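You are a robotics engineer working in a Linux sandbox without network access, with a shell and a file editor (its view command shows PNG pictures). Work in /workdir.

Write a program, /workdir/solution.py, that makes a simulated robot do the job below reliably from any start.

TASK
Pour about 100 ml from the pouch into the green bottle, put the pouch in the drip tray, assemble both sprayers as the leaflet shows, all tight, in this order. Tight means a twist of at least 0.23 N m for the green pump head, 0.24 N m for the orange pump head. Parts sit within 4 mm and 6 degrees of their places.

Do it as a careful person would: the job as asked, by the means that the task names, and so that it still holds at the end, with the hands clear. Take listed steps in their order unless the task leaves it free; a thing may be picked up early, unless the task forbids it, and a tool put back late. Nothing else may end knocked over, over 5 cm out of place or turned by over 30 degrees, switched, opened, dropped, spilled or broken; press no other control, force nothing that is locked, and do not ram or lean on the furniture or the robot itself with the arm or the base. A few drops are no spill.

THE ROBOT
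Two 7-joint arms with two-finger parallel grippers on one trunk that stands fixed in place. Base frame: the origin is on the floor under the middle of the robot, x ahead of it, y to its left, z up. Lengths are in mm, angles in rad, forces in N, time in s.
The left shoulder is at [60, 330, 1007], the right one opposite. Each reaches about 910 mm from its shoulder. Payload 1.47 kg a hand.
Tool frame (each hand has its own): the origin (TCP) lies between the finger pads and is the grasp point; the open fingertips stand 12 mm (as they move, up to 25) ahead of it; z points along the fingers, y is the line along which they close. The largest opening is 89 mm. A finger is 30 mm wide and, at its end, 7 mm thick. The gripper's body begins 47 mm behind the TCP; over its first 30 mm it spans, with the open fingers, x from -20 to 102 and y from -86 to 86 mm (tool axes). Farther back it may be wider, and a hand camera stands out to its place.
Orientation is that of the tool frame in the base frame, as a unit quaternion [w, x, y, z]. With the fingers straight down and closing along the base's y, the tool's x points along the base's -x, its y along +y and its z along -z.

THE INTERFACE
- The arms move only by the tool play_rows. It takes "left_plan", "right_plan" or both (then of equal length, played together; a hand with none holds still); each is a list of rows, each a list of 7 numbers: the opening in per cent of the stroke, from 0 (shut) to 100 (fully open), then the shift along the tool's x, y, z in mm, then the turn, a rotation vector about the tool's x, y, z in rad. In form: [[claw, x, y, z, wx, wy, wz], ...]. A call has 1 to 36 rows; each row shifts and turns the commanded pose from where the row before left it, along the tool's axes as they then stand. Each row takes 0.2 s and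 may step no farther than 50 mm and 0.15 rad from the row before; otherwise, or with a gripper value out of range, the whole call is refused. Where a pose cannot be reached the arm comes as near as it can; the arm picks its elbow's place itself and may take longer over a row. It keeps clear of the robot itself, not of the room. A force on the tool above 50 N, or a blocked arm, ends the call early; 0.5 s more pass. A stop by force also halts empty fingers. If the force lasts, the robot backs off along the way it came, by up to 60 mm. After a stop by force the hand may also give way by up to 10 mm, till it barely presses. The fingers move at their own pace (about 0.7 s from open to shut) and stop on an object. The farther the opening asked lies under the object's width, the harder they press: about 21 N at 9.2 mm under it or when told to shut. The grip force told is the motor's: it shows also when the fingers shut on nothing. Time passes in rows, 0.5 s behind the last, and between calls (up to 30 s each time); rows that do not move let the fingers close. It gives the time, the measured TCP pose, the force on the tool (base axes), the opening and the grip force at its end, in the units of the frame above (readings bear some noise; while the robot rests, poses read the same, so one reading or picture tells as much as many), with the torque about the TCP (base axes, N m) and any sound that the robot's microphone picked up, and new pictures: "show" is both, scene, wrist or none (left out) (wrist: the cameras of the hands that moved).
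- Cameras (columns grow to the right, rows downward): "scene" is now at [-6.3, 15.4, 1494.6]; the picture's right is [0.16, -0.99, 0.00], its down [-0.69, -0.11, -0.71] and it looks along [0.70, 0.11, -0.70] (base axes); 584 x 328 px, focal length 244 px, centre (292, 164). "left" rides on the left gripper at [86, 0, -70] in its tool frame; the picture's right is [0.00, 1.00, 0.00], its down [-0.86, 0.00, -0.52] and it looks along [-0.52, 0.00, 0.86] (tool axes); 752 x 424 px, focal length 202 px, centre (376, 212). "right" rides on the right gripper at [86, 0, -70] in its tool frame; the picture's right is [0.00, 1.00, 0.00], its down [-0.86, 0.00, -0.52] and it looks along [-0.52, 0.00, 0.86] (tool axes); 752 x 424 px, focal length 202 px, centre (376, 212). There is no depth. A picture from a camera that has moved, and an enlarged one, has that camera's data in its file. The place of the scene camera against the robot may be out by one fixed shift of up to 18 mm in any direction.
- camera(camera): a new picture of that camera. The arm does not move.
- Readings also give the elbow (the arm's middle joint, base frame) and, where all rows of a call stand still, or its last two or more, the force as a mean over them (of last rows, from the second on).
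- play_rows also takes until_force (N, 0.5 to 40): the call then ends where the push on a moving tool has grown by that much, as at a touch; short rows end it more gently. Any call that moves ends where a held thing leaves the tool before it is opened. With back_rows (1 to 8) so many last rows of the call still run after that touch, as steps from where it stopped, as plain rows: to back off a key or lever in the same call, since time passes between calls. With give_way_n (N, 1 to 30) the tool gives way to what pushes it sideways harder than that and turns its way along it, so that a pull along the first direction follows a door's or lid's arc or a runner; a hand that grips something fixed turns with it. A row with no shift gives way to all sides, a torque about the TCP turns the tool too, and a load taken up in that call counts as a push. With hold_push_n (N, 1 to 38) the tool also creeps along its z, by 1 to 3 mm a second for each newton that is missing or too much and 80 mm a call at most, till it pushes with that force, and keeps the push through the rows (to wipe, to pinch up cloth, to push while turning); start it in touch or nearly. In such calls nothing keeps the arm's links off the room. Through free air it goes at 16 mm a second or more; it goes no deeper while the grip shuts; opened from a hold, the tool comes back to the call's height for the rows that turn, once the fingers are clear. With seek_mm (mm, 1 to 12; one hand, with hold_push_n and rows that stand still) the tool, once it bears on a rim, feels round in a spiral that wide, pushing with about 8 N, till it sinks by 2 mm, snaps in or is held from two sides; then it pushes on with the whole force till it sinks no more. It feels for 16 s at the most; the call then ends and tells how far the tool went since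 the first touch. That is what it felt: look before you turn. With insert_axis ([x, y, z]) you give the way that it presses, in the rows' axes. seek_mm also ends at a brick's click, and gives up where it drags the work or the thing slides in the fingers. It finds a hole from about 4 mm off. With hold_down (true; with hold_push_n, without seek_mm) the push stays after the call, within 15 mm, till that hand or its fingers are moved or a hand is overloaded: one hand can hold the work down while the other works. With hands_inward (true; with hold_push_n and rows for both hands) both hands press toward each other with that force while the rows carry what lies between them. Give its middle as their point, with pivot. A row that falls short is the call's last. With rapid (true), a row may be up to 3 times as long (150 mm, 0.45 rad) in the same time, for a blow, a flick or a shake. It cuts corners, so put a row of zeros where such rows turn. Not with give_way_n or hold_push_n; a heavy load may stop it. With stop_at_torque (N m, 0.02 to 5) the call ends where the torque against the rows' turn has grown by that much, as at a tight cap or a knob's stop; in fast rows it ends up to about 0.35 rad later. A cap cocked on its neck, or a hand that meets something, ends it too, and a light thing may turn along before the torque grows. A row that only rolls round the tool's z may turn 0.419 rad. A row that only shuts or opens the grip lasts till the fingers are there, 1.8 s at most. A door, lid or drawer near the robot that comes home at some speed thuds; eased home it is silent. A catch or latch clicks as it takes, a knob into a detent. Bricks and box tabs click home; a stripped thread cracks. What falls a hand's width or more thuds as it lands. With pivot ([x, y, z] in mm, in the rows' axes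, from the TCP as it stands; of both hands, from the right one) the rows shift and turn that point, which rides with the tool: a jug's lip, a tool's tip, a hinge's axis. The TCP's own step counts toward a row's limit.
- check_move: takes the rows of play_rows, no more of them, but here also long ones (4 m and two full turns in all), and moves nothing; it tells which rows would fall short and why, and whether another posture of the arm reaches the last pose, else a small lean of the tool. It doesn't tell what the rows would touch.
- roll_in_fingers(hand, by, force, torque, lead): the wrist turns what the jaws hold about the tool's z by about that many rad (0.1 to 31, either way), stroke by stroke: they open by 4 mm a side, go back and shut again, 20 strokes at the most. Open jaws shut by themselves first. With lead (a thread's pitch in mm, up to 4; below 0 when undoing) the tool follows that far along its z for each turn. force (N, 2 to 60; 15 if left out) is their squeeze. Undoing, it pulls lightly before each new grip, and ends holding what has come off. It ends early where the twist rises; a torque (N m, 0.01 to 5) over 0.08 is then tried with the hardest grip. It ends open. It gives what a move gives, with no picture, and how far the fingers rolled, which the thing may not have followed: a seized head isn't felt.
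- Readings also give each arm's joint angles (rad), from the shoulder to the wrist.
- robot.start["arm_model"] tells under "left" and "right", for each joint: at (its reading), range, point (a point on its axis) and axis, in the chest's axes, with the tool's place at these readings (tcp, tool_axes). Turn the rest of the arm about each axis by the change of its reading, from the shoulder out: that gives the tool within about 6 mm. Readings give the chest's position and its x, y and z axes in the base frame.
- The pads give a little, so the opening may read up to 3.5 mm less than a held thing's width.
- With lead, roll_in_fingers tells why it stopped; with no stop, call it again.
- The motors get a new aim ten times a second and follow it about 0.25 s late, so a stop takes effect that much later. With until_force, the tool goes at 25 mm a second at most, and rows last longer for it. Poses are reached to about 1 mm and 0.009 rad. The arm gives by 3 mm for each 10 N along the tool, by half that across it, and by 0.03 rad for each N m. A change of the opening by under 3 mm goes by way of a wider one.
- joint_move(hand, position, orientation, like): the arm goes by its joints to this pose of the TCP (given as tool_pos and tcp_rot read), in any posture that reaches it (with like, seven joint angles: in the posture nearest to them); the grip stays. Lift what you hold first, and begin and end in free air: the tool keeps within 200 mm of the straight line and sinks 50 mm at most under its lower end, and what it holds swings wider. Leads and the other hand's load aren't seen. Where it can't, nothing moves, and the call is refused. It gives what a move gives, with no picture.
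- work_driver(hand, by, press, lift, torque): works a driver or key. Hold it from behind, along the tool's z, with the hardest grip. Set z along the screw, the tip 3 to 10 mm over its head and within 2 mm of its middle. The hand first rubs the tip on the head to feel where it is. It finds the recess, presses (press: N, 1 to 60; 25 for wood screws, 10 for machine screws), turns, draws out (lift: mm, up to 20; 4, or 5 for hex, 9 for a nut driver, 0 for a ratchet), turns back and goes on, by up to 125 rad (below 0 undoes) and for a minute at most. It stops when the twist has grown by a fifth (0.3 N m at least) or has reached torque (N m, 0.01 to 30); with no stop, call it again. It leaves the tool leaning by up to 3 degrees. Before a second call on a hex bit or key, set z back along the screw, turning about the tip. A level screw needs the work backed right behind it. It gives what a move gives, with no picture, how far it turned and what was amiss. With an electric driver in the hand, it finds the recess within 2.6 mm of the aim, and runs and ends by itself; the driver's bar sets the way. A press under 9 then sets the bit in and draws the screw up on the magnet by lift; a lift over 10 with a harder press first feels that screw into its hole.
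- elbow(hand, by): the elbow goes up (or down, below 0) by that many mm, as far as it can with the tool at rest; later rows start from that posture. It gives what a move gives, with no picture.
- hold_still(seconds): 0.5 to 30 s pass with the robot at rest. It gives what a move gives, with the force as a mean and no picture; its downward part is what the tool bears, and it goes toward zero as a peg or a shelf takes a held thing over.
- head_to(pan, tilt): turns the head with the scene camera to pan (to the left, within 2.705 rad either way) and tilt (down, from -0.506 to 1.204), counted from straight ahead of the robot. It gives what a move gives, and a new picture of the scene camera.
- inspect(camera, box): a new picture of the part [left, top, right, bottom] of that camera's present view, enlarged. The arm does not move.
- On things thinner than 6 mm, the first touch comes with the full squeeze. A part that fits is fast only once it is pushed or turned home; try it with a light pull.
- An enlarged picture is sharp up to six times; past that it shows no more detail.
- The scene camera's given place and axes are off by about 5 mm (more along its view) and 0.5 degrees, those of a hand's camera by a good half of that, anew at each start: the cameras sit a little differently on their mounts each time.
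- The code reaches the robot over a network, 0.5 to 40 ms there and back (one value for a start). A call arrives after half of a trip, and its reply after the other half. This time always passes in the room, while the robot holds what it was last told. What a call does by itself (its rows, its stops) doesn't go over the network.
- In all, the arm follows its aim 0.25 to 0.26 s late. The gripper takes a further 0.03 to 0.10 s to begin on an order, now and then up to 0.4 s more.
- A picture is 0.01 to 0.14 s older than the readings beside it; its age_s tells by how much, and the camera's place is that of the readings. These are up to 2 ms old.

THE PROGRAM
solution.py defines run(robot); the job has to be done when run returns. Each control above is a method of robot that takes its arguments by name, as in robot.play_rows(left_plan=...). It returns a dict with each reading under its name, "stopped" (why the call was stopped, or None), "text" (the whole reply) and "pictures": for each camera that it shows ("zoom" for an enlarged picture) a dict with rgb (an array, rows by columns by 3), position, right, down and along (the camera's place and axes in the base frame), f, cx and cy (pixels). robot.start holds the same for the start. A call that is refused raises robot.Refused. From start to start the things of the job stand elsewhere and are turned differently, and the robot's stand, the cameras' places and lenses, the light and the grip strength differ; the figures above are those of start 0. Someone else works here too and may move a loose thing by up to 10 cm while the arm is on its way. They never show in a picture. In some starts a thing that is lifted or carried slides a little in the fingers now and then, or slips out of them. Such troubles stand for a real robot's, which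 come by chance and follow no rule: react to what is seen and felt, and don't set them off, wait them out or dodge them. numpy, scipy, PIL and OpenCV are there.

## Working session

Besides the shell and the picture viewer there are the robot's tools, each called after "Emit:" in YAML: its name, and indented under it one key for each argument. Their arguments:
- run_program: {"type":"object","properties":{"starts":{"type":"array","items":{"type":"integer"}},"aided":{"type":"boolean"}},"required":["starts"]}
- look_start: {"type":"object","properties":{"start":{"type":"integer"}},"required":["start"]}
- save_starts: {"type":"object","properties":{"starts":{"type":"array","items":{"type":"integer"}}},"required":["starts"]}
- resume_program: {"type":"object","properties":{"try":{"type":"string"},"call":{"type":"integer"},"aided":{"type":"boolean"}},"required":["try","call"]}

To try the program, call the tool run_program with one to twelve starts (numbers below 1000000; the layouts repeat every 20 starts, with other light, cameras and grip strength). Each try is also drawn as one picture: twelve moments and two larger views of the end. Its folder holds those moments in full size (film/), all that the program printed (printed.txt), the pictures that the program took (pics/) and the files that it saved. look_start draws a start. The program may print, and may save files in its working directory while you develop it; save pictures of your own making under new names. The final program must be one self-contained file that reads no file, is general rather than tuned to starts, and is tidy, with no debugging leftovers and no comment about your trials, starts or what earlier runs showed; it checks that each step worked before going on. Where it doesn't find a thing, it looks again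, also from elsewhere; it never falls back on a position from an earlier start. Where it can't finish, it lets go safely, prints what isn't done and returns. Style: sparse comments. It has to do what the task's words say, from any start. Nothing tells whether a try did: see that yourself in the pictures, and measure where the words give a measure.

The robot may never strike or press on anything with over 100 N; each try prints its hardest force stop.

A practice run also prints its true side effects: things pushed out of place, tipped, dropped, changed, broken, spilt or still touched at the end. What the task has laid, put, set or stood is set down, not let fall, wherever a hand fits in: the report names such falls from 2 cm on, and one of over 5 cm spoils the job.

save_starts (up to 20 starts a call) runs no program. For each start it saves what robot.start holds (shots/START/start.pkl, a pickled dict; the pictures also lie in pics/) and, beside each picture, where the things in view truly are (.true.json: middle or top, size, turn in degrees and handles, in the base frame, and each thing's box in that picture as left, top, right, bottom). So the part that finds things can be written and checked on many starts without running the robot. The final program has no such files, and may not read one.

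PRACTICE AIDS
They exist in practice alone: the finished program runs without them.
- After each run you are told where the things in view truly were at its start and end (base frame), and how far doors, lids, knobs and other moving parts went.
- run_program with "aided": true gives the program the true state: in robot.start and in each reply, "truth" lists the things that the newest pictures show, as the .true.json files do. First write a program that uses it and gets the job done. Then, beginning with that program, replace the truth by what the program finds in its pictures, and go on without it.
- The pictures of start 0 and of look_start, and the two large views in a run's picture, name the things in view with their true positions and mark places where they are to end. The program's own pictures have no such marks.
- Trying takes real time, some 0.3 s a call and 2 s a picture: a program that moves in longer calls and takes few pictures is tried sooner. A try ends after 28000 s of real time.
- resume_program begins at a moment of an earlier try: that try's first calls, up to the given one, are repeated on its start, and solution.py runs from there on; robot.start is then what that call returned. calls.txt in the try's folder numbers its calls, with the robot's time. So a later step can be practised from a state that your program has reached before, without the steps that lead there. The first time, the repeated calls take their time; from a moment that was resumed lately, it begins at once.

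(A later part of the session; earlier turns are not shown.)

```bash
cd /workdir; cat dev/src/10_geom.py dev/src/20_models.py dev/src/30_views.py
```

```text
"""Fill the green bottle from the pouch, stow the pouch and assemble both sprayers.

Poses are 4x4 matrices in the base frame; lengths are in mm.
"""
import collections
import contextlib
import functools
import itertools

import cv2
import numpy as np
from scipy import ndimage, optimize
from scipy.sparse import csgraph
from scipy.spatial.transform import Rotation

X, Y, Z = np.eye(3)
rad = np.radians
CHANCE = np.random.default_rng(0)


class Trouble(Exception):
    """A step did not work out."""


# ---------------------------------------------------------------- geometry

def norm(v):
    return np.sqrt(np.sum(np.square(v), axis=-1))


def unit(v):
    return v / np.maximum(norm(v), 1e-9)[..., None]


def dot(a, b):
    return np.sum(a * b, axis=-1)


def wrap(angle):
    return (angle + np.pi) % (2 * np.pi) - np.pi


def heading(angle):
    return np.stack([np.cos(angle), np.sin(angle), np.zeros_like(angle)], -1)


def bearing(v):
    return np.arctan2(v[..., 1], v[..., 0])


def rot(v):
    v = np.array(v, float)
    return Rotation.from_rotvec(v.reshape(-1, 3)).as_matrix().reshape(v.shape + (3,))


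def rotvec(R):
    return Rotation.from_matrix(np.array(R).reshape(-1, 3, 3)).as_rotvec().reshape(R.shape[:-1])


def pose(p=(0, 0, 0), R=np.eye(3)):
    p = np.asarray(p, float)
    T = np.zeros(np.broadcast_shapes(p.shape[:-1], R.shape[:-2]) + (4, 4))
    T[..., :3, :3], T[..., :3, 3], T[..., 3, 3] = R, p, 1
    return T


def turn(v):
    return pose(R=rot(v))


def upright(p, yaw):
    return pose(p, rot(np.multiply.outer(yaw, Z)))


def axes(z, x):
    """Rotation with the given z axis and its x axis as near to x as can be."""
    z = unit(z)
    x = unit(x - z * dot(x, z)[..., None])
    return np.stack(np.broadcast_arrays(x, np.cross(z, x), z), -1)


def inv(T):
    return np.linalg.inv(T)


def at(T):
    return T[..., :3, 3]


def apply(T, points):
    points = np.asarray(points, float)
    origin = at(T) if points.ndim == 1 else at(T)[..., None, :]
    return points @ np.swapaxes(T[..., :3, :3], -1, -2) + origin


def shifted(T, v):
    return pose(at(T) + v, T[..., :3, :3])


def backed(T, distance):
    return shifted(T, -distance * T[..., :3, 2])


def about(point, v):
    """The turn by rotation vector v about a point."""
    return pose(point) @ turn(v) @ pose(-point)


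def twist(A, B):
    """Rotation vector, in the base frame, that turns A into B."""
    return rotvec(B[..., :3, :3] @ np.swapaxes(A[..., :3, :3], -1, -2))


def lean(T):
    return np.arccos(np.clip(T[..., 2, 2], -1, 1))


def between(keys, step, angle):
    """Poses along straight legs through the key poses (axis -3), the first one included."""
    out = [keys[..., 0, :, :]]
    for k in range(1, keys.shape[-3]):
        A, B = keys[..., k - 1, :, :], keys[..., k, :, :]
        d, w = at(B) - at(A), twist(A, B)
        n = int(np.ceil(max(norm(d).max() / step, norm(w).max() / angle, 1)))
        out += [pose(at(A) + d * i / n, rot(w * i / n) @ A[..., :3, :3]) for i in range(1, n + 1)]
    return np.stack(out, -3)


def legs(*keys):
    return np.stack(np.broadcast_arrays(*keys), -3)


class Solid:
    """A box whose upright edges are grown by a radius; with no width it is a cylinder."""

    def __init__(self, T, half, radius=0.0):
        self.T, self.half, self.radius = T, np.array(half, float), radius

    def moved(self, T, pad=0.0):
        return Solid(T @ self.T, self.half + pad * Z, self.radius + pad)

    def extent(self):
        return np.abs(self.T[:3, :3]) @ (self.half + self.radius * (X + Y))

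    def distance(self, points):
        d = np.abs((points - at(self.T)) @ self.T[:3, :3]) - self.half
        side = norm(np.maximum(d[..., :2], 0)) + np.minimum(d[..., :2].max(-1), 0) - self.radius
        outside = np.hypot(np.maximum(side, 0), np.maximum(d[..., 2], 0))
        return outside + np.minimum(np.maximum(side, d[..., 2]), 0)


def block(low, high):
    low, high = np.array(low, float), np.array(high, float)
    return Solid(pose((low + high) / 2), np.abs(high - low) / 2)


def rod(a, b, radius):
    a, b = np.array(a, float), np.array(b, float)
    side = X if abs(unit(b - a)[0]) < 0.9 else Y
    return Solid(pose((a + b) / 2, axes(b - a, side)), [0, 0, norm(b - a) / 2], radius)


ROOMY = 20.0


def clearance(centres, radii, solids):
    """Least gap, up to ROOMY, between each set of balls (axis -2) and the solids."""
    points = centres.reshape(-1, 3)
    r = np.broadcast_to(radii, centres.shape[:-1]).ravel()
    gap = np.full(len(points), ROOMY)
    x, y, z = np.ascontiguousarray(points.T)
    bottom = z - r - ROOMY
    for solid in solids:
        middle, extent = at(solid.T), solid.extent()
        near = np.flatnonzero(bottom < middle[2] + extent[2])
        near = near[np.abs(y[near] - middle[1]) < r[near] + extent[1] + ROOMY]
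        near = near[np.abs(x[near] - middle[0]) < r[near] + extent[0] + ROOMY]
        if len(near):
            gap[near] = np.minimum(gap[near], solid.distance(points[near]) - r[near])
    return gap.reshape(centres.shape[:-1]).min(-1)


# ---------------------------------------------------------------- the things

TABLE, MAT = 740.0, 749.0


def beads(a, b, radius):
    """Rows of x, y, z, radius for a string of balls from a to b."""
    count = int(np.ceil(norm(np.subtract(a, b)) / radius)) + 1
    return np.linspace([*a, radius], [*b, radius], count)


def post(radius, low, high):
    return rod(low * Z, high * Z, radius)


def rings(*profile, x=0.0):
    """Points on circles round an upright axis, given as radius and height."""
    return np.vstack([radius * heading(rad(np.arange(0, 360, 15))) + [x, 0, z] for radius, z in profile])


def mirrored(*points):
    return np.vstack([points, np.multiply(points, [1, -1, 1])]).astype(float)


def prism(half_width, *profile):
    return mirrored(*[(x, half_width, z) for x, z in profile])


def attitudes(*ways):
    """Orientations from pairs of a rotation vector in degrees and a count of bearings."""
    return np.vstack([turn(np.outer(np.arange(count) * 2 * np.pi / count, Z)) @ turn(rad(tipped))
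                      for tipped, count in ways])


class Shape:
    """Solids stand for a thing at rest, balls for it when carried, patches for how it looks.

    A patch is a colour ("own" is the thing's) and points that span it. The first patch
    shows about `span` mm wide, at one of the `heights` over the table. The thing rests in one
    of its `stances`, `perch` mm over the ground. Its outline may be `rough` by so many mm,
    and a share of it is `vivid` enough to be seen.
    """

    def __init__(self, solids, balls=(), patches=(), stances=None, span=None, heights=None,
                 is_round=False, perch=0, rough=0.4, vivid=1.0):
        self.solids, self.patches = solids, patches
        self.balls = np.vstack([np.zeros((0, 4)), *balls])
        self.stances, self.span, self.heights = stances, span, heights
        self.perch, self.rough, self.vivid = perch, rough, vivid
        self.spins = attitudes((0 * X, 12 if is_round else 1))
        self.is_round = is_round

    def alike(self, A, B):
        """Whether the thing is turned about the same way at these poses."""
        return (A * B)[..., :3, [2] if self.is_round else [0, 2]].sum(-2).min(-1) > 0.8


ANY_SIDE = attitudes((0 * X, 8), (90 * X, 6), (-90 * X, 6), (180 * X, 6))
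SHAPES = {
    "holder": Shape(
        [block([-120, -42, 0], [120, 42, 38])],
        [beads([-103, y, 19], [103, y, 19], 19) for y in (-25, 25)],
        [("green", rings((35, 38.3), x=-75)), ("orange", rings((35, 38.3), x=75))],
        attitudes((0 * X, 24)), (60, 80), [45]),
    "pouch": Shape(
        [block([-52, -28, 0], [52, 28, 125]), block([-60, -20, 125], [60, 20, 190]),
         block([-63, -10, 190], [63, 10, 251])],
        [beads([x, 0, 26], [x * 1.2, 0, 170], 26) for x in (-28, 0, 28)]
        + [beads([-50, 0, z], [50, 0, z], 14) for z in (208, 237)],
        [("purple", mirrored((-54, 0, 0), (54, 0, 0), (-59, 0, 130), (59, 0, 130), (-62, 0, 251),
                             (15, 0, 251), (61, 0, 230), (0, 28, 0), (-32, 22, 0), (32, 22, 0),
                             (0, 28, 100), (-30, 22, 100), (30, 22, 100), (0, 20, 160)))],
        attitudes((0 * X, 12)), (120, 400), [130], rough=2.0, vivid=0.72),
    "bottle": Shape(
        [post(26, 0, 122), post(17, 122, 150)],
        [beads([0, 0, 26], [0, 0, 104], 26), beads([0, 0, 133], [0, 0, 133], 17)]
        + [beads([x, -13, 8], [x, 13, 8], 8) for x in (-13, 13)],
        [("own", rings((26.2, 52), (26.2, 102)))],
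        attitudes((0 * X, 1), (90 * X, 5)), (42, 85), [85, 40], is_round=True, vivid=0.9),
    "tube": Shape(
        [post(3.5, 0, 140), post(16.5, 139, 144), post(6.5, 144, 156)],
        [beads([0, 0, 4], [0, 0, 130], 4)],
        [("white", rings((16.5, 141), (16.5, 143), (6.5, 156)))],
        attitudes((0 * X, 1)), (26, 44), [175], is_round=True, perch=21),
    "head": Shape(
        [post(21, 0, 22), post(9, 22, 34), block([-22, -8, 32], [24, 8, 52]),
         block([24, -6, 36], [42, 6, 48])],
        [beads([x, -9, 9], [x, 9, 9], 9) for x in (-9, 9)] + [beads([-14, 0, 42], [34, 0, 42], 9)],
        [("own", rings((21, 0), (21, 20), (19.5, 22))),
         ("white", np.vstack([prism(8, (-22, 34), (-22, 52), (24, 34), (24, 52)),
                              prism(6, (34, 37), (34, 49)), prism(3, (42, 40), (42, 46)),
                              rings((8, 24))[::3]]))],
        attitudes((0 * X, 8), (111 * X, 8), (-111 * X, 8), (-90 * Y, 8)), (30, 56), [22], vivid=0.85),
    "hood": Shape(
        [block([-30.5, -11.5, 0], [30.5, 11.5, 25])],
        [beads([-20, 0, 12], [20, 0, 12], 11.5)],
        [("own", prism(11.5, (-30.2, 0), (-27.9, 9.7), (-20.8, 19.1), (-16.5, 21.1), (-10, 23.5),
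                       (8, 24.5), (17.8, 23.4), (30.1, 22), (30.1, 6.2), (19.5, 0)))],
        ANY_SIDE, (38, 76), [20]),
    "trigger": Shape(
        [block([-31.5, -9.5, 0], [-10.7, 9.5, 10]), block([-10.7, -6.5, 0], [31.5, 6.5, 14])],
        [beads([-27, y, 5], [-15, y, 5], 5) for y in (-4.5, 4.5)] + [beads([-8, 0, 6], [26, 0, 10], 6)],
        [("own", np.vstack([prism(9.5, (-31.5, 0), (-31.5, 10), (-11, 0), (-11, 10)),
                            prism(6.5, (10.5, 0), (22.5, 4), (31.3, 11.5), (29.3, 13.6))]))],
        ANY_SIDE, (38, 76), [12]),
    "nozzle": Shape(
        [post(9, 0, 17)], [beads([0, 0, 8.5], [0, 0, 8.5], 8.5)],
        [("own", rings((8.9, 0), (8.9, 14), (5.75, 17)))],
        attitudes((0 * X, 1), (180 * X, 1), (90 * X, 8)), (12, 30), [14], is_round=True),
    "tray": Shape([block([-90, -47.5, 0], [90, 47.5, 12])]),
    "stand": Shape([block([-48, -32, 0], [48, 32, 159])]),
    "mat": Shape([block([-170, -440, 0], [170, 440, 9])]),
}


class Thing:
    """Something on the table or in a hand. What is seated on it rides along."""

    def __init__(self, kind, colour=None):
        self.kind, self.colour, self.shape = kind, colour, SHAPES[kind]
        self.T = None
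        self.parent, self.riders, self.views, self.pieces = None, [], [], [self]
        self.wet = kind == "pouch"
        self.patches = [(colour if hue == "own" else hue, points) for hue, points in self.shape.patches]
        self.outline = np.vstack([points for _, points in self.patches] or [rings((100, 8))])

    def __str__(self):
        return f"{self.colour} {self.kind}" if self.colour else self.kind

    def family(self):
        return [self] + [thing for rider in self.riders for thing in rider.family()]

    def move(self, T):
        for rider in self.riders:
            rider.move(T @ inv(self.T) @ rider.T)
        self.T = T

    def seat_on(self, parent):
        self.parent = parent
        parent.riders.append(self)

    def merge(self, part):
        """Take on a part of the same colour, which from now on is seen as one with it."""
        part.seat_on(self)
        self.pieces.append(part)
        self.outline = np.vstack([self.patches[0][1], apply(inv(self.T) @ part.T, part.outline)])
        self.patches = [(self.colour, self.outline)]

    def resting(self, orientations, spot, ground):
        """Its poses on the ground, with the first patch over the spot."""
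        poses = pose(spot) @ orientations @ pose(-self.patches[0][1].mean(0))
        poses[..., 2, 3] += ground - self.footing(poses)
        return poses

    def footing(self, poses):
        """The height of the ground that would bear it at each pose."""
        return apply(poses, np.vstack([0 * Z, self.outline]))[..., 2].min(-1) - self.shape.perch

    def middle(self):
        return apply(self.T, self.outline.mean(0))

    def solids(self):
        return [] if self.T is None else [solid.moved(self.T) for solid in self.shape.solids]


def solids_of(things):
    return [solid for thing in things for solid in thing.solids()]


# ---------------------------------------------------------------- pictures

COMPASS = heading(rad(np.arange(0, 360, 15)))[:, :2]
HUES = {  # from log red/green, log green/blue and log brightness, all against the mat
    "green": lambda a, b, light: (a < -0.3) & (b > 0.13),
    "orange": lambda a, b, light: (a + 0.3 * b > 0.66) & (b > 0.35) | (a > 0.36) & (b > 0.12) & (a > b + 0.08),
    "blue": lambda a, b, light: (a < -0.1) & (b < -0.05),
    "purple": lambda a, b, light: b - 0.15 * np.abs(a) < -0.15,
    "white": lambda a, b, light: (np.abs(a - 0.06) < 0.09) & (np.abs(b - 0.05) < 0.1) & (light > 0.3),
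    "wood": lambda a, b, light: (a > 0.12) & (b > 0.2),
}


def blocked(eye, points, solids):
    """Whether one of the solids, taken as a box, lies between the eye and each point."""
    if not solids:
        return np.zeros(np.broadcast_shapes(eye.shape, points.shape)[:-1], bool)
    into = inv(np.array([solid.T for solid in solids]))
    half = np.array([solid.half + solid.radius * (X + Y) for solid in solids])
    a, b = (np.tensordot(p, into[:, :3, :3], (-1, -1)) + at(into) for p in (eye, points))
    step = 1 / (b - a + 1e-9)
    first, last = (-a * step - half * np.abs(step)).max(-1), (-a * step + half * np.abs(step)).min(-1)
    return (np.maximum(first, 0) < np.minimum(last, 1)).any(-1)


class View:
    """A picture from a hand's camera, with the solids that may hide things in it."""

    def __init__(self, picture, hand, screens):
        self.rgb = np.ascontiguousarray(picture["rgb"], np.uint8)
        self.given = pose(picture["position"], axes(np.array(picture["along"]), np.array(picture["right"])))
        self.f, self.centre = picture["f"], np.array([picture["cx"], picture["cy"]]) - 0.5
        self.size = np.array(self.rgb.shape[1::-1])
        self.hand, self.screens = hand, screens
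        self.found = {}

    @property
    def T(self):
        return self.given @ self.hand.mount

    def project(self, points):
        T = self.T
        d = (points - at(T)) @ T[:3, :3]
        return self.centre + self.f * d[..., :2] / np.maximum(d[..., 2:], 1)

    def rays(self, pixels):
        d = (pixels - self.centre) / self.f
        return unit(np.concatenate([d, np.ones_like(d[..., :1])], -1)) @ self.T[:3, :3].T

    def frames(self, pixels):
        return ((pixels > 2) & (pixels < self.size - 3)).all(-1)

    def sample(self, image, points):
        """Values of an image like this one at points in space, nan where it doesn't show them."""
        pixels = self.project(points)
        u, v = np.moveaxis(np.clip(pixels.round(), 0, self.size - 1).astype(int), -1, 0)
        values = image[v, u].astype(float)
        values[~self.frames(pixels)] = np.nan
        return values

    def mask(self, hue):
        smooth = cv2.GaussianBlur(self.rgb.astype(np.float32), (0, 0), 0.9)
        r, g, b = cv2.split(np.log((smooth + 4) / (self.hand.grey + 4).astype(np.float32)))
        return HUES[hue](r - g, g - b, g).astype(np.uint8)

    def blobs(self, hue):
        """For each blob of this colour, how far it reaches in each direction of the compass."""
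        if hue not in self.found:
            contours = cv2.findContours(self.mask(hue), cv2.RETR_LIST, cv2.CHAIN_APPROX_SIMPLE)[0]
            self.found[hue] = np.reshape([(c[:, 0] @ COMPASS.T).max(0) + 1 for c in contours
                                          if cv2.contourArea(c, True) < -8], (-1, len(COMPASS)))
        return self.found[hue]


def mismatch(a, b, pixels):
    """By how many pixels the rays through matched points of two views miss each other."""
    u, v, base = a.rays(pixels[:, :2]), b.rays(pixels[:, 2:]), at(b.T) - at(a.T)
    return np.cross(u, v) @ base / np.hypot(norm(np.cross(base, v)) / a.f, norm(np.cross(base, u)) / b.f)


def calibrate(views, hands):
    """Find how each camera sits on its mount, from details that several pictures share."""
    sift, matcher = cv2.SIFT_create(900, contrastThreshold=0.02), cv2.BFMatcher()
    details = [(view, *sift.detectAndCompute(cv2.cvtColor(view.rgb, cv2.COLOR_RGB2GRAY), None))
               for view in views]
    pairs = []
    for (a, spots_a, keys_a), (b, spots_b, keys_b) in itertools.combinations(details, 2):
        if min(len(spots_a), len(spots_b)) > 5 and norm(at(a.T) - at(b.T)) > 80:
            same = np.reshape([spots_a[m.queryIdx].pt + spots_b[m.trainIdx].pt
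                               for m, n in matcher.knnMatch(keys_a, keys_b, 2)
                               if m.distance < 0.7 * n.distance], (-1, 4)) - 0.25
            sound = np.abs(mismatch(a, b, same)) < 0.025 * min(a.f, b.f)
            if sound.sum() > max(8, len(same) / 2):
                pairs.append((a, b, same[sound]))

    def misses(offsets):
        for hand, offset in zip(hands, offsets.reshape(-1, 6)):
            hand.mount = pose(offset[:3], rot(offset[3:] / 500))
        return np.concatenate([offsets / 15] + [mismatch(*pair) for pair in pairs])

    offsets = np.zeros(6 * len(hands))
    for pixels in (3, 0.6):
        offsets = optimize.least_squares(misses, offsets, loss="cauchy", f_scale=pixels, xtol=1e-3).x
    misses(offsets)
```

```bash
cd /workdir; cat dev/src/35_fit.py dev/src/40_kin.py
```

```text
# ---------------------------------------------------------------- fitting shapes to pictures

def contacts(thing, poses, view, slack, screens):
    """Compare the outline of the thing, at each of the poses, with the blobs inside it.

    For each patch and compass direction this gives the outermost point, the direction in space,
    how many mm the blobs reach beyond that point, and how uncertain that is (inf if hidden).
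    """
    T, rows, out = view.T, np.arange(len(poses))[:, None], []
    for hue, points in thing.patches:
        P = apply(poses, points)
        pixels = view.project(P)
        reach = pixels @ COMPASS.T
        outer = reach.argmax(1)
        scale = np.abs((P[rows, outer] - at(T)) @ T[:3, 2]) / view.f
        blobs = view.blobs(hue)
        inside = (blobs < (reach.max(1) + (slack + 2 * thing.shape.rough) / scale + 1)[:, None]).all(-1)
        seen = np.where(inside[..., None], blobs, -1e4).max(1, initial=-1e4)
        shown = view.frames(pixels)
        if thing.kind == "bottle":  # only the near side of the label shows its colour
            outward = unit(points * (X + Y)) @ np.swapaxes(poses[:, :3, :3], 1, 2)
            facing = dot(outward, unit(at(T) - P))
            shown &= (facing > -0.14) & (facing.max(1, keepdims=True) > 0.45)
        P, shown = P[rows, outer], shown[rows, outer]
        if screens is not None:
            shown &= ~blocked(at(T), P, screens + view.screens)
        across = COMPASS @ T[:3, :2].T
        sight = unit(P - at(T))
        across = unit(across - T[:3, 2] * (dot(sight, across) / (sight @ T[:3, 2]))[..., None])
        blur = thing.shape.rough + scale * (1 + view.f / 1500)
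        out.append((P, across, (seen - reach.max(1)) * scale, np.where(shown, blur, np.inf)))
    return out


def align(thing, poses, views, slacks, screens=None, stiffness=np.eye(6) * 1e-3):
    """Refine each of the poses. Also gives the share of the outline that fits, and how much was seen.

    The stiffness weighs shifts (mm) and turns (rad) away from the given poses.
    """
    centre = thing.outline.mean(0)
    moved = np.zeros((len(poses), 6, 1))
    for slack in slacks:
        found = [c for view in views for c in contacts(thing, poses, view, slack, screens)]
        P, across, miss, blur = (np.concatenate(column, 1) for column in zip(*found))
        middle = apply(poses, centre)
        J = np.concatenate([across, np.cross(P - middle[:, None], across)], -1)
        weight = 1 / (1 + (miss / (blur + 0.4 * slack - 0.7)) ** 2) ** 2 / blur ** 2
        weighted = np.swapaxes(J * weight[..., None], 1, 2)
        step = np.linalg.solve(weighted @ J + stiffness + np.diag([0.01] * 3 + [10] * 3),
                               weighted @ miss[..., None] - stiffness @ moved)
        moved += step
        poses = pose(step[:, :3, 0]) @ about(middle, step[:, 3:, 0]) @ poses
    shown = np.isfinite(blur)
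    fitting = shown / (1 + ((miss - (J @ step)[..., 0]) / blur) ** 2)
    fitting, shown = np.reshape([fitting, shown], (2, len(poses), len(views), -1, len(COMPASS))).sum((2, 4))
    return poses, (fitting / (thing.shape.vivid * shown + 4)).mean(1)


RESTING = np.diag([0, 0, 1e5, 1e9, 1e9, 0])


def recognise(thing, spot, views, screens, ground):
    """The best pose of the thing with its first patch near this spot, how well it fits,
    and by how much it beats the best pose that is turned quite differently."""
    views = [view for view in views if view.frames(view.project(spot))] or views
    shape = thing.shape
    poses = thing.resting(shape.stances, spot, ground)
    slacks = max(shape.span[1] / 5, 20) * np.array([1, 0.8, 0.6, 0.4, 0.25])
    poses, quality = align(thing, poses, views, slacks, stiffness=RESTING)
    poses = poses[np.argsort(-quality)]
    distinct = ~np.tril(shape.alike(poses[:, None], poses), -1).any(1)
    level, resting = align(thing, poses[distinct][:5], views, (6, 3, 3), screens, RESTING)
    loose, tilted = align(thing, level, views, (*slacks, *np.geomspace(slacks[-1], 3, 3), 3), screens)
    poses, quality = np.vstack([level, loose]), np.append(resting, tilted - 0.09)
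    quality -= 0.02 * np.maximum(np.abs(thing.footing(poses) - MAT) - 13, 0)
    quality -= 0.03 * (lean(poses) > 0.7)
    T = poses[quality.argmax()]
    lead = quality.max() - quality[~shape.alike(poses, T)].max(initial=0)
    if shape.is_round and abs(T[2, 2]) < 0.7:
        T = neck_first(T, views) if thing.kind == "bottle" else T
        T = pose(at(T), axes(T[:3, 2], Z))
    return T, quality.max(), lead


def is_gone(thing, view, screens):
    """Whether the view plainly shows the thing's place without it."""
    hue, points = thing.patches[0]
    points, eye = apply(thing.T, points), at(view.T)
    pixels, sight = view.project(points), eye - thing.middle()
    if not view.frames(pixels).all() or norm(sight) > 400 or thing.kind == "bottle" and unit(sight)[2] > 0.75:
        return False
    if blocked(eye, points, [s.moved(np.eye(4), 4) for s in screens + view.screens]).any():
        return False
    inside = cv2.fillConvexPoly(np.zeros(view.size[::-1], np.uint8), cv2.convexHull(pixels.astype(np.int32)), 1)
    return view.mask(hue)[inside > 0].mean() < 0.05


def neck_first(T, views):
    """The label doesn't tell which way a bottle lies, but its foot is broad and bright."""
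    flipped = T @ about(77 * Z, np.pi * T[2, :3])
    side = unit(np.cross(T[:3, 2], Z))

    def blue(T):
        points = apply(T, np.outer(range(6, 18, 2), Z))[:, None] + np.outer([-22, -20, 20, 22], side)
        return np.array([view.sample(view.rgb[..., 2], points) for view in views])

    return T if np.nansum(blue(T) - blue(flipped)) > 0 else flipped


CELL = 3
FLOOR_PLAN = [475, -750, 0] + CELL * np.moveaxis(np.mgrid[:160, :500, :1][..., 0], 0, -1)


def votes(views, hue, height, screens=()):
    """For each cell of the floor plan at this height: 1 if all views show the colour, -1 if none."""
    grid = FLOOR_PLAN + height * Z
    seen = np.array([view.sample(view.mask(hue), grid) for view in views])
    for view, values in zip(views, seen):
        shown = np.isfinite(values)
        values[shown] += np.where(blocked(at(view.T), grid[shown], screens), np.nan, 0)
    return 2 * np.nansum(seen, 0) / (np.isfinite(seen).sum(0) + 0.01) - 1


def rectangle(score, size, yaws, height):
    """The pose at which a rectangle covers the highest mean score of the floor plan, and that mean."""
    fits = []
    for yaw in yaws:
        spin = cv2.getRotationMatrix2D((250, 80), -yaw, 1) + [[0, 0, 20], [0, 0, 190]]
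        means = cv2.boxFilter(cv2.warpAffine(score.astype(np.float32), spin, (540, 540), borderValue=-1),
                              -1, (size[1] // CELL | 1, size[0] // CELL | 1))
        _, top, _, where = cv2.minMaxLoc(cv2.GaussianBlur(means, (0, 0), 1.5))
        fits.append((top, yaw, *cv2.invertAffineTransform(spin) @ [*where, 1]))
    top, yaw, column, row = max(fits)
    return upright(FLOOR_PLAN[0, 0] + [CELL * row, CELL * column, height], rad(yaw)), top


def find_mat(views):
    bare = ndimage.binary_fill_holes(votes(views, "wood", MAT) < 0)
    return rectangle(2.0 * bare - 1, (340, 880), np.arange(-12, 12.1, 0.4), TABLE)


def find_tray(views, screens):
    white = np.clip(2 * votes(views, "white", MAT + 9, screens) + 0.6, -1, 1)
    return rectangle(white, (180, 95), np.arange(0, 180, 2.0), MAT)


def spots(thing, views):
    """Places at which several views show a blob like the thing's first patch."""
    half, (narrow, wide) = len(COMPASS) // 2, thing.shape.span
    places = [np.zeros((0, 3))]
    for view in views:
        blobs = view.blobs(thing.patches[0][0])
        rays, eye = view.rays(blobs @ COMPASS / half), at(view.T)
        for height in thing.shape.heights:
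            way = (TABLE + height - eye[2]) / rays[:, 2]
            span = (blobs[:, :half] + blobs[:, half:]).max(1) * way * (rays @ view.T[:3, 2]) / view.f
            places.append((eye + way[:, None] * rays)[(span > narrow) & (span < wide)])
    places = np.vstack(places)
    places = places[(np.abs(places[:, :2] - [680, 0]) < [230, 800]).all(1)]
    while len(places) > 1:
        close = norm(places[:, None] - places) < 6 + narrow / 3
        group = close[close.sum(1).argmax()]
        if group.sum() < 2:
            break
        yield np.median(places[group], 0)
        places = places[~group]


# ---------------------------------------------------------------- arm model

UPPER, FORE, WRIST = (52.5, 293.0), (77.5, 342.5), (76.0, 247.0)  # sideways offset, length
STRETCH = 640.0
UNBENT = 0.1  # below this angle of joint 6 the wrist is bent back
STROKE = 88.9
LENS = pose([86, 0, -70], axes(np.array([-0.517, 0, 0.856]), Y))


def tip(width):
    """How far the fingertips stand ahead of the TCP at this opening."""
    return np.sqrt(55.0 ** 2 - (width / 2 - 9) ** 2) - 30


def knuckle(width):
    return 47 + 0.38 * width, -41 - 0.08 * width - 0.0024 * width ** 2


def hand_balls(width):
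    """Rows of x, y, z, radius that cover the hand, in the tool frame."""
    t, y = tip(width), width / 2
    ky, kz = knuckle(width)
    half = [(x, y + 3.5, t - z, 3.5) for x in (-11.5, 0, 11.5) for z in (3.5, 11)]
    half += [(x, y + 7, t - z, 8) for x in (-8, 8) for z in (18, 31)]
    half += [(0, y + 9, t - 45, 14), (0, (y + 9 + ky) / 2, (t - 45 + kz) / 2, 12),
             (0, ky, kz, 12), (0, ky - 15, kz - 14, 12), (0, 11, -67, 25), (0, 32, -67, 25),
             (0, 24, -95, 33), (0, 14, -128, 41), (0, 46, -160, 16), (-44, 6, -97, 15),
             (-44, 6, -113, 15)]
    middle = [(0, 0, -165, 45), (0, 0, -205, 50), (0, 0, -268, 62),
              (90, 0, -82, 23), (65, 0, -103, 14), (48, 0, -115, 14)]
    return np.vstack([half, np.array(half) * [1, -1, 1, 1], middle])


def hand_solids(width):
    t, y = tip(width), width / 2
    ky, kz = knuckle(width)
    return [block([-15, y, t - 52], [15, y + 15, t]), block([-15, -y, t - 52], [15, -y - 15, t]),
            block([-9, -ky - 7, kz - 25], [9, ky + 7, kz + 14]),
            block([-22, -51, -80], [22, 51, -47]), block([-37, -51, -175], [37, 51, -80]),
            block([72, -14, -99], [107, 14, -65]), rod([85, 0, -88], [30, 0, -128], 9),
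            block([-57, -16, -123], [0, 16, -87]), rod([0, 0, -175], [0, 0, -315], 48)]


def spin(a, b, angle):
    c, s = np.cos(angle)[..., None], np.sin(angle)[..., None]
    return c * a + s * b, c * b - s * a


def swing(a, b, axis):
    return np.arctan2(dot(np.cross(a, b), axis), dot(a, b))


class Linkage:
    """Kinematics of one arm. Every method takes batches."""

    def __init__(self, model, chest):
        self.shoulder = np.array(model["point"][0]) + chest
        flip = np.sign(model["axis"][0][2])
        self.signs = np.array([flip, 1, flip, 1, flip, 1, flip])
        self.low, self.high = np.array(model["range"]).T

    def forward(self, q):
        """Tool pose, and a point on and the direction of each joint's axis."""
        x, y, z, shoulder = (np.broadcast_to(v, q.shape[:-1] + (3,))
                             for v in (X, Y, Z, self.shoulder))
        directions = [z]
        x, y = spin(x, y, q[..., 0])
        z, x = spin(z, x, q[..., 1])
        directions += [y, z]
        x, y = spin(x, y, q[..., 2])
        elbow = shoulder + UPPER[0] * x + UPPER[1] * z
        z, x = spin(z, x, q[..., 3])
        directions += [y, z]
        wrist = elbow - FORE[0] * x + FORE[1] * z
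        x, y = spin(x, y, q[..., 4])
        z, x = spin(z, x, q[..., 5])
        directions += [y, z]
        tcp = wrist - WRIST[0] * x + WRIST[1] * z
        x, y = spin(-x, -y, q[..., 6])
        points = np.stack([shoulder, shoulder, shoulder, elbow, wrist, wrist, tcp], -2)
        return pose(tcp, np.stack([x, y, z], -1)), points, np.stack(directions, -2)

    def tool(self, q):
        return self.forward(q)[0]

    def balls(self, q):
        T, points, directions = self.forward(q)
        elbow, wrist = points[..., 3, :], points[..., 4, :]
        hinge, fore, side = (directions[..., i, :] for i in (3, 4, 5))
        balls = [(wrist - a * fore - b * side, r) for a, b, r in (
            (0, 0, 58), (0, 48, 56), (58, 68, 56), (115, 50, 58), (80, 0, 52), (165, 0, 58),
            (230, 0, 60), (300, 0, 66))]
        balls += [((wrist + at(backed(T, WRIST[1] + 15))) / 2, 60), (elbow, 75),
                  (elbow - 70 * hinge, 70), ((elbow + self.shoulder) / 2, 80)]
        return np.stack([c for c, _ in balls], -2), np.array([r for _, r in balls], float)

    def solids(self, q):
        _, points, directions = self.forward(q)
        elbow, wrist = points[3:5]
        hinge, fore, side = directions[3:6]
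        return [rod(wrist + 35 * side, wrist - 95 * side, 50), rod(wrist, wrist - 370 * fore, 55),
                rod(wrist - 65 * side, wrist - 65 * side - 150 * fore, 48),
                rod(elbow + 55 * hinge, elbow - 120 * hinge, 70), rod(self.shoulder, elbow, 80)]

    def slack(self, T):
        """How much farther the arm could stretch at this tool pose."""
        d = at(backed(T, WRIST[1])) - self.shoulder
        along = dot(d, T[..., :3, 2])
        across = np.sqrt(np.maximum(dot(d, d) - along ** 2, 0))
        return STRETCH - np.hypot(along, across - WRIST[0])

    def postures(self, T, count=3):
        """The most comfortable distinct joint vectors for each pose, and their costs."""
        T = T[:, None]
        q7 = np.tile(np.linspace(-2.9, 2.9, 49), 2)
        branch = np.repeat([1, -1], 49)
        x6, y6 = spin(-T[..., :3, 0], -T[..., :3, 1], -q7)
        d = at(backed(T, WRIST[1])) + WRIST[0] * x6 - self.shoulder
        span, d = norm(d), unit(d)
        upper, fore = np.hypot(*UPPER), np.hypot(*FORE)
        bend = np.arccos(np.clip((span ** 2 - upper ** 2 - fore ** 2) / (2 * upper * fore), -1, 1))
        q4 = bend + np.arctan2(*UPPER) + np.arctan2(*FORE)
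        dip = np.arctan2(upper * np.sin(bend), fore + upper * np.cos(bend)) + np.arctan2(*FORE)
        left = unit(np.cross(Z, d))
        up = np.cross(d, left)
        a, b = dot(up, y6), dot(left, y6)
        ratio = dot(d, y6) / np.tan(dip) / np.maximum(np.hypot(a, b), 1e-9)
        swivel = wrap(np.arctan2(b, a) + branch * np.arccos(np.clip(ratio, -1, 1)))
        up, y4 = spin(up, left, swivel)
        z5 = spin(d, up, -dip)[0]
        z3 = spin(d, up, q4 - dip)[0]
        y2 = unit(np.cross(Z, z3))
        y2 = y2 * np.sign(dot(y2, y4 + left))[..., None]
        q = np.stack([swing(Y, y2, Z), swing(Z, z3, y2), swing(y2, y4, z3), q4, swing(y4, y6, z5),
                      swing(z5, T[..., :3, 2], y6), np.broadcast_to(q7, q4.shape)], -1)
        margin = np.minimum(q - self.low, self.high - q).min(-1)
        cost = (swivel ** 2 + q ** 2 @ [0, 0, 0.2, 0, 0.08, 0, 0.08]
                + (q[..., 5] < UNBENT + 0.05) * (2.5 - q[..., 5] * (1 + 0.3 * q[..., 4] ** 2))
                + 5 * np.maximum(q4 - 2.4, 0)
                + 3 * np.maximum(0.4 - margin, 0) + np.maximum(span - STRETCH + 25, 0) / 25)
        cost[(np.abs(ratio) > 1) | (span > STRETCH) | (span < 230) | (margin < 0.1)
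             | (np.abs(swivel) > 1.6) | (q[..., 5] > 2.3)] = np.inf
        rows, picks, costs = np.arange(len(q)), [], []
        for _ in range(count):
            best = cost.argmin(1)
            picks.append(q[rows, best])
            costs.append(cost[rows, best])
            cost[np.abs(q - picks[-1][:, None])[..., 4:].max(-1) < 0.45] = np.inf
        return np.stack(picks, 1), np.stack(costs, 1)

    def track(self, q, path):
        """Joint paths that follow the tool paths as the controller does, and which are sound."""
        out, sound = [q], np.ones(len(q), bool)
        for k in range(1, path.shape[1]):
            errors = []
            for _ in range(3):
                T, points, directions = self.forward(q)
                e = np.hstack([(at(path[:, k]) - at(T)) / 300,
                               np.cross(T[:, :3, :3], path[:, k, :3, :3], axis=1).sum(2) / 2])
                J = np.concatenate([np.cross(directions, at(T)[:, None] - points) / 300,
                                    directions], -1)
                gram = np.swapaxes(J, 1, 2) @ J + 1e-4 * np.eye(6)
                q = q + np.clip((J @ np.linalg.solve(gram, e[..., None]))[..., 0], -0.5, 0.5)
                errors.append(norm(e))
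            sound &= (errors[-1] < 0.004) & (np.abs(q - out[-1]).max(1) < 9 * errors[0] + 0.02)
            sound &= np.minimum(q - self.low, self.high - q).min(1) > 0.08
            out.append(q)
        return np.stack(out, 1), sound
```

```bash
cd /workdir; cat dev/src/50_hand.py
```

```text
# ---------------------------------------------------------------- moving an arm

NEAREST = 310  # the tool stays this far ahead of the trunk
TABLE_TOP = block([455, -900, TABLE - 60], [1250, 900, TABLE])
FURNITURE = [block([965, -900, TABLE], [1250, 900, 1020]),  # the leaflet stands somewhere here
             block([-200, -200, 0], [110, 200, 1000]), post(60, 1000, 1400), post(110, 1400, 1600),
             block([500, -900, 1520], [1250, 900, 2000])]


class Space:
    """What a hand has to keep clear of. It may come close to the ground and to `near` things."""

    def __init__(self, hand, near=(), skip=(), alone=False):
        cell = hand.cell
        skip = [*skip, *(hand.load.family() if hand.load else [])]
        things = [thing for thing in cell.things if thing not in skip]
        near = [cell.mat, *near]
        self.close = [TABLE_TOP] + solids_of(thing for thing in things if thing in near)
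        self.wide = FURNITURE + solids_of(thing for thing in things if thing not in near)
        self.wide += cell.unseen + ([] if alone else hand.other.solids())

    def gap(self, centres, radii):
        touch = clearance(centres, radii, self.close)
        return np.minimum(clearance(centres, radii, self.wide), np.where(touch < -0.3, touch + 2.3, ROOMY))


class Hand:
    def __init__(self, cell, name, start):
        self.cell, self.name = cell, name
        self.side = 1 if name == "left" else -1
        self.link = Linkage(start["arm_model"][name], start["chest position"])
        self.other = self.load = self.hold = self.grip = self.origin = self.exit = None
        self.lens, self.mount, self.grey = start["pictures"][name], np.eye(4), None
        self.pixels = np.array(np.shape(self.lens["rgb"])[1::-1], float)
        self.read(start)
        self.aim, self.opening = self.T, self.width
        self.rest = np.array([0.5 * self.side, -0.3, 0, 1.85, 0, 1.4, 0])

    def read(self, reply):
        def reading(key):
            return np.array(reply[f"{self.name}_{key}"], float)

        self.T = pose(reading("tool_pos"), Rotation.from_quat(np.roll(reading("tcp_rot"), -1)).as_matrix())
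        self.q = reading("joint angles") * self.link.signs
        self.width, self.torque = float(reading("width")), reading("torque")
        self.force = reading("mean force" if f"{self.name}_mean force" in reply else "force")
        if self.load:
            self.load.move(self.T @ self.hold)

    def frame(self, T, points):
        """Where the camera shows the points with the tool at this pose, in shares of its picture."""
        d = apply(inv(T @ LENS @ self.mount), points)
        return ([self.lens["cx"], self.lens["cy"]] + self.lens["f"] * d[..., :2] / np.maximum(d[..., 2:], 1)) / self.pixels

    def solids(self):
        return [s.moved(self.T) for s in hand_solids(self.width)] + self.link.solids(self.q)

    def balls(self):
        """Balls that cover the hand and its load, in the tool frame."""
        if not self.load:
            return hand_balls(self.width)
        extra = self.load.shape.balls
        return np.vstack([hand_balls(self.width), np.c_[apply(self.hold, extra[:, :3]), extra[:, 3]]])

    def rows(self, path):
        steps = inv(path[:-1]) @ path[1:]
        claw = np.full(len(steps), np.clip(self.opening / STROKE * 100, 0, 100))
        return np.column_stack([claw, at(steps), rotvec(steps[:, :3, :3])]).tolist()

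    def play(self, *keys, step=40.0, angle=0.13, **options):
        """Move along straight legs through the key poses."""
        path = [self.aim]
        for key in keys:
            path += list(between(legs(path[-1], key), step, angle)[1:])
        for first in range(0, len(path) - 1, 36):
            part = np.array(path[first:first + 37])
            reply = self.cell.call("play_rows", **{f"{self.name}_plan": self.rows(part)}, **options)
            cut_short = reply["stopped"] or "out of reach" in reply["text"]
            self.aim = self.T if cut_short else part[-1]
            if cut_short:
                break
        return reply

    def go(self, *keys, **options):
        reply = self.play(*keys, **options)
        if reply["stopped"] or norm(at(self.T) - at(keys[-1])) > 8:
            raise Trouble(f"the {self.name} arm fell short: {reply['stopped'] or 'out of reach'}")

    def settle(self, T, within=0.7):
        """Go to a pose in free air and take up what the arm falls short by."""
        self.go(T)
        for _ in range(2):
            if norm(at(T) - at(self.T)) > within:
                self.play(shifted(self.aim, 0.6 * (at(T) - at(self.T))))

    def feel(self, shift, force, step=3.0):
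        """Move slowly by this much at most, and tell whether the hand met something."""
        return bool(self.play(shifted(self.aim, shift), step=step, until_force=force)["stopped"])

    def jaws(self, opening):
        self.opening = float(np.clip(opening, 0, STROKE))
        return self.play(self.aim)

    def jump(self, q):
        """Go to a posture by the joints, and tell whether the controller took the order."""
        T = self.link.tool(q)
        try:
            reply = self.cell.call(
                "joint_move", hand=self.name, position=at(T).tolist(), like=(q * self.link.signs).tolist(),
                orientation=np.roll(Rotation.from_matrix(T[:3, :3]).as_quat(), 1).tolist())
        except self.cell.robot.Refused:
            return False
        self.aim = self.T if reply["stopped"] else T
        if reply["stopped"]:
            raise Trouble(f"the {self.name} arm was stopped: {reply['stopped']}")
        return True

    def sweep(self, start, end):
        """Take the tool along a way that is straight in joint space.

        joint_move keeps to such a way only if it is short and the wrist isn't bent back.
        """
        path = self.link.tool(np.linspace(start, end, 13))
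        way = at(path)
        if end[5] > UNBENT:
            bulge = norm(way - np.linspace(way[0], way[-1], 13)).max()
            hasty = self.load and norm(np.diff(way, axis=0)).sum() > 300
            if hasty or bulge > 150 or way[:, 2].min() < way[[0, -1], 2].min() - 35:
                self.sweep(start, (start + end) / 2)
                self.sweep((start + end) / 2, end)
                return
            if self.jump(end):
                return
        rows = max(norm(np.diff(way, axis=0)).max() / 44, norm(twist(path[:-1], path[1:])).max() / 0.135)
        self.go(*self.link.tool(np.linspace(start, end, int(12 * rows) + 2)[1:]), step=49, angle=0.148)

    def rate(self, strokes, space, balls, bias=0.0, enough=6, least=2.0):
        """Cost of each stroke (a row of key poses), inf if it won't do, and its first posture.

        The likelier strokes are tried first, until enough of them are good.
        """
        centres, radii = balls[:, :3], balls[:, 3]
        slack = np.minimum(self.link.slack(strokes), strokes[..., 0, 3] - NEAREST).min(1)
        bias = bias + np.where(slack > 0, np.maximum(30 - slack, 0) / 30, np.inf)
        order = np.argsort(bias)[:np.isfinite(bias).sum()]
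        costs, firsts = np.full(len(strokes), np.inf), np.zeros((len(strokes), 7))
        for k in range(0, len(order), 48):
            if np.isfinite(costs).sum() >= enough:
                break
            some = order[k:k + 48]
            some = some[space.gap(apply(strokes[some], centres), radii).min(1) > least]
            if len(some) == 0:
                continue
            Q, comfort = self.link.postures(strokes[some, 0])
            i, j = np.nonzero(np.isfinite(comfort))
            if len(i) == 0:
                continue
            path = between(strokes[some], 12, 0.1)
            gap = space.gap(apply(path, centres), radii).min(1)[i]
            joints, sound = self.link.track(Q[i, j], between(strokes[some[i]], 50, 0.2))
            gap = np.minimum(gap, space.gap(*self.link.balls(joints)).min(1))
            comfort[i, j] += np.where(sound & (gap > least), 2 * (1 - gap / ROOMY) ** 2, np.inf)
            comfort += (0.4 if self.load else 0.1) * np.abs(Q - self.q).max(-1)
            costs[some] = bias[some] + comfort.min(1)
            firsts[some] = Q[np.arange(len(some)), comfort.argmin(1)]
        return costs, firsts

    def begin(self, strokes, space, balls, bias=0.0, **options):
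        """Travel to the start of the best of these strokes, and tell which it is."""
        costs, firsts = self.rate(strokes, space, balls, bias, **options)
        best = int(costs.argmin())
        if np.isinf(costs[best]):
            raise Trouble(f"the {self.name} arm has no room or reach")
        self.travel(firsts[best])
        return best

    def stopovers(self, goal, scattered):
        """Postures through which a way from here to the goal may lead."""
        anchors = np.linspace(self.q, goal, 5)
        T = self.link.tool(anchors)
        inward = unit((self.link.shoulder - at(T)) * (X + Y))
        ends = [backed(T, 50), backed(T, 110)]
        ends += [shifted(T, up * Z + back * inward) for up, back in (
            (50, 0), (110, 30), (200, 80), (300, 160), (40, 130), (130, 230))]
        nod = rot(0.6 * np.cross(Z, T[:, :3, 2]))
        ends += [pose(at(T) + up * Z, nod @ T[:, :3, :3]) for up in (30, 130)]
        starts = np.tile(T, (len(ends), 1, 1))
        joints, sound = self.link.track(np.tile(anchors, (len(ends), 1)),
                                        between(legs(starts, np.vstack(ends)), 60, 1))
        direct = np.array([shifted(T[0], share * (at(T[-1]) - at(T[0])) + up * Z) for up in (30, 120)
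                           for share in (0.2, 0.5, 0.8)])
        direct[:, :3, :3] = np.tile(T[1:4, :3, :3], (2, 1, 1))
        midway, comfort = self.link.postures(direct)
        homes = [np.append(self.rest[:n], q[n:]) for q in (self.q, goal) for n in (4, 6)]
        nodes = np.vstack([joints[sound, -1], midway[np.isfinite(comfort)], homes, self.rest])
        seeds = CHANCE.choice(np.vstack([nodes, [self.q, goal] * 15]), scattered)
        extra = seeds + CHANCE.normal(size=seeds.shape) * [0.25, 0.2, 0.25, 0.2, 0.6, 0.5, 0.6]
        return np.vstack([nodes, np.clip(extra, self.link.low + 0.15, self.link.high - 0.15)])

    def route(self, goal, margin, scattered, low):
        """Postures that lead to the goal by joint moves with this much room, or None.

        A low route keeps the tool close over the table.
        """
        space, balls = Space(self), self.balls()
        solids = space.close + space.wide
        nearest, highest = (490, 90 + max(self.T[2, 3], self.link.tool(goal)[2, 3], 900)) if low else (NEAREST, 2000)

        def gaps(Q):
            T = self.link.tool(Q)
            return np.min([clearance(apply(T, balls[:, :3]), balls[:, 3], solids), T[:, 0, 3] - nearest,
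                           clearance(*self.link.balls(Q), solids) + 8, highest - T[:, 2, 3]], 0)

        def free(a, b):
            Q = np.linspace(a, b, int(np.abs(b - a) @ [40, 40, 30, 35, 20, 20, 8]) + 3)
            gap = gaps(Q)
            ramp = np.arange(len(Q)) * 0.7 - 1.5
            if (gap < np.minimum(margin, np.minimum(gap[0] + ramp, gap[-1] + ramp[::-1]))).any():
                return False
            path = self.link.tool(np.linspace(a, b, len(Q) // 8 + 3))
            if self.load and self.load.wet:
                leans = lean(path @ self.hold)
                if leans.max() > max(leans[0], leans[-1]) + 0.2:
                    return False
            if b[5] > UNBENT:
                return True
            joints, sound = self.link.track(a[None], path[None])
            return sound[0] and np.abs(joints[0, -1] - b)[3:].max() < 0.2

        if free(self.q, goal):
            return [goal]
        nodes = self.stopovers(goal, scattered)
        nodes = np.vstack([self.q, goal, nodes[gaps(nodes) > margin]])
        lengths = 0.7 + norm(nodes[:, None] - nodes)
        checked = set()
        while True:
            previous = csgraph.dijkstra(lengths, indices=1, return_predecessors=True)[1]
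            if previous[0] < 0:
                return None
            way = [0]
            while way[-1] != 1:
                way.append(previous[way[-1]])
            for a, b in zip(way, way[1:]):
                if (a, b) not in checked and not free(nodes[a], nodes[b]):
                    lengths[b, a] = 0
                    break
                checked.add((a, b))
            else:
                return list(nodes[way[1:]])

    def travel(self, goal):
        if np.abs(goal - self.q).max() < 0.01:
            return
        ways = (self.route(goal, margin, scattered, low) for low in ([True, False] if self.load else [False])
                for margin, scattered in ((18, 0), (10, 60), (6, 120)))
        way = next(filter(None, ways), None)
        if way is None:
            raise Trouble(f"the {self.name} arm finds no way")
        for start, end in zip([self.q] + way, way):
            self.sweep(start, end)

    def park(self):
        if not self.grip:
            self.travel(self.rest)

    def clasp(self, thing, grip):
        """Move in on the thing from close by and shut the fingers, which centres it between them."""
        target, self.exit, self.grip = thing.T @ grip.T, thing.T @ grip.entry, grip
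        self.settle(self.exit)
        if self.feel(at(target) - at(self.exit), 5, step=5):
            raise Trouble(f"the fingers met something on their way to the {thing}")
        self.hold = pose(apply(inv(self.T), at(target)) * (X + Z)) @ inv(grip.T)
        self.jaws(0)
        if abs(self.width - grip.width) > grip.leeway:
            raise Trouble(f"the fingers missed the {thing}")
        thing.move(self.T @ self.hold)

    def let_go(self):
        self.exit = self.aim @ inv(self.grip.T) @ self.grip.entry
        self.withdraw()

    def withdraw(self):
        """Leave close quarters by the way that the hand came in."""
        if self.grip and not self.load:
            if self.opening < self.grip.opening:
                self.jaws(self.grip.opening)
            self.grip = self.hold = None
        way_out, self.exit = self.exit, None
        if way_out is not None:
            self.go(way_out, step=15)
```

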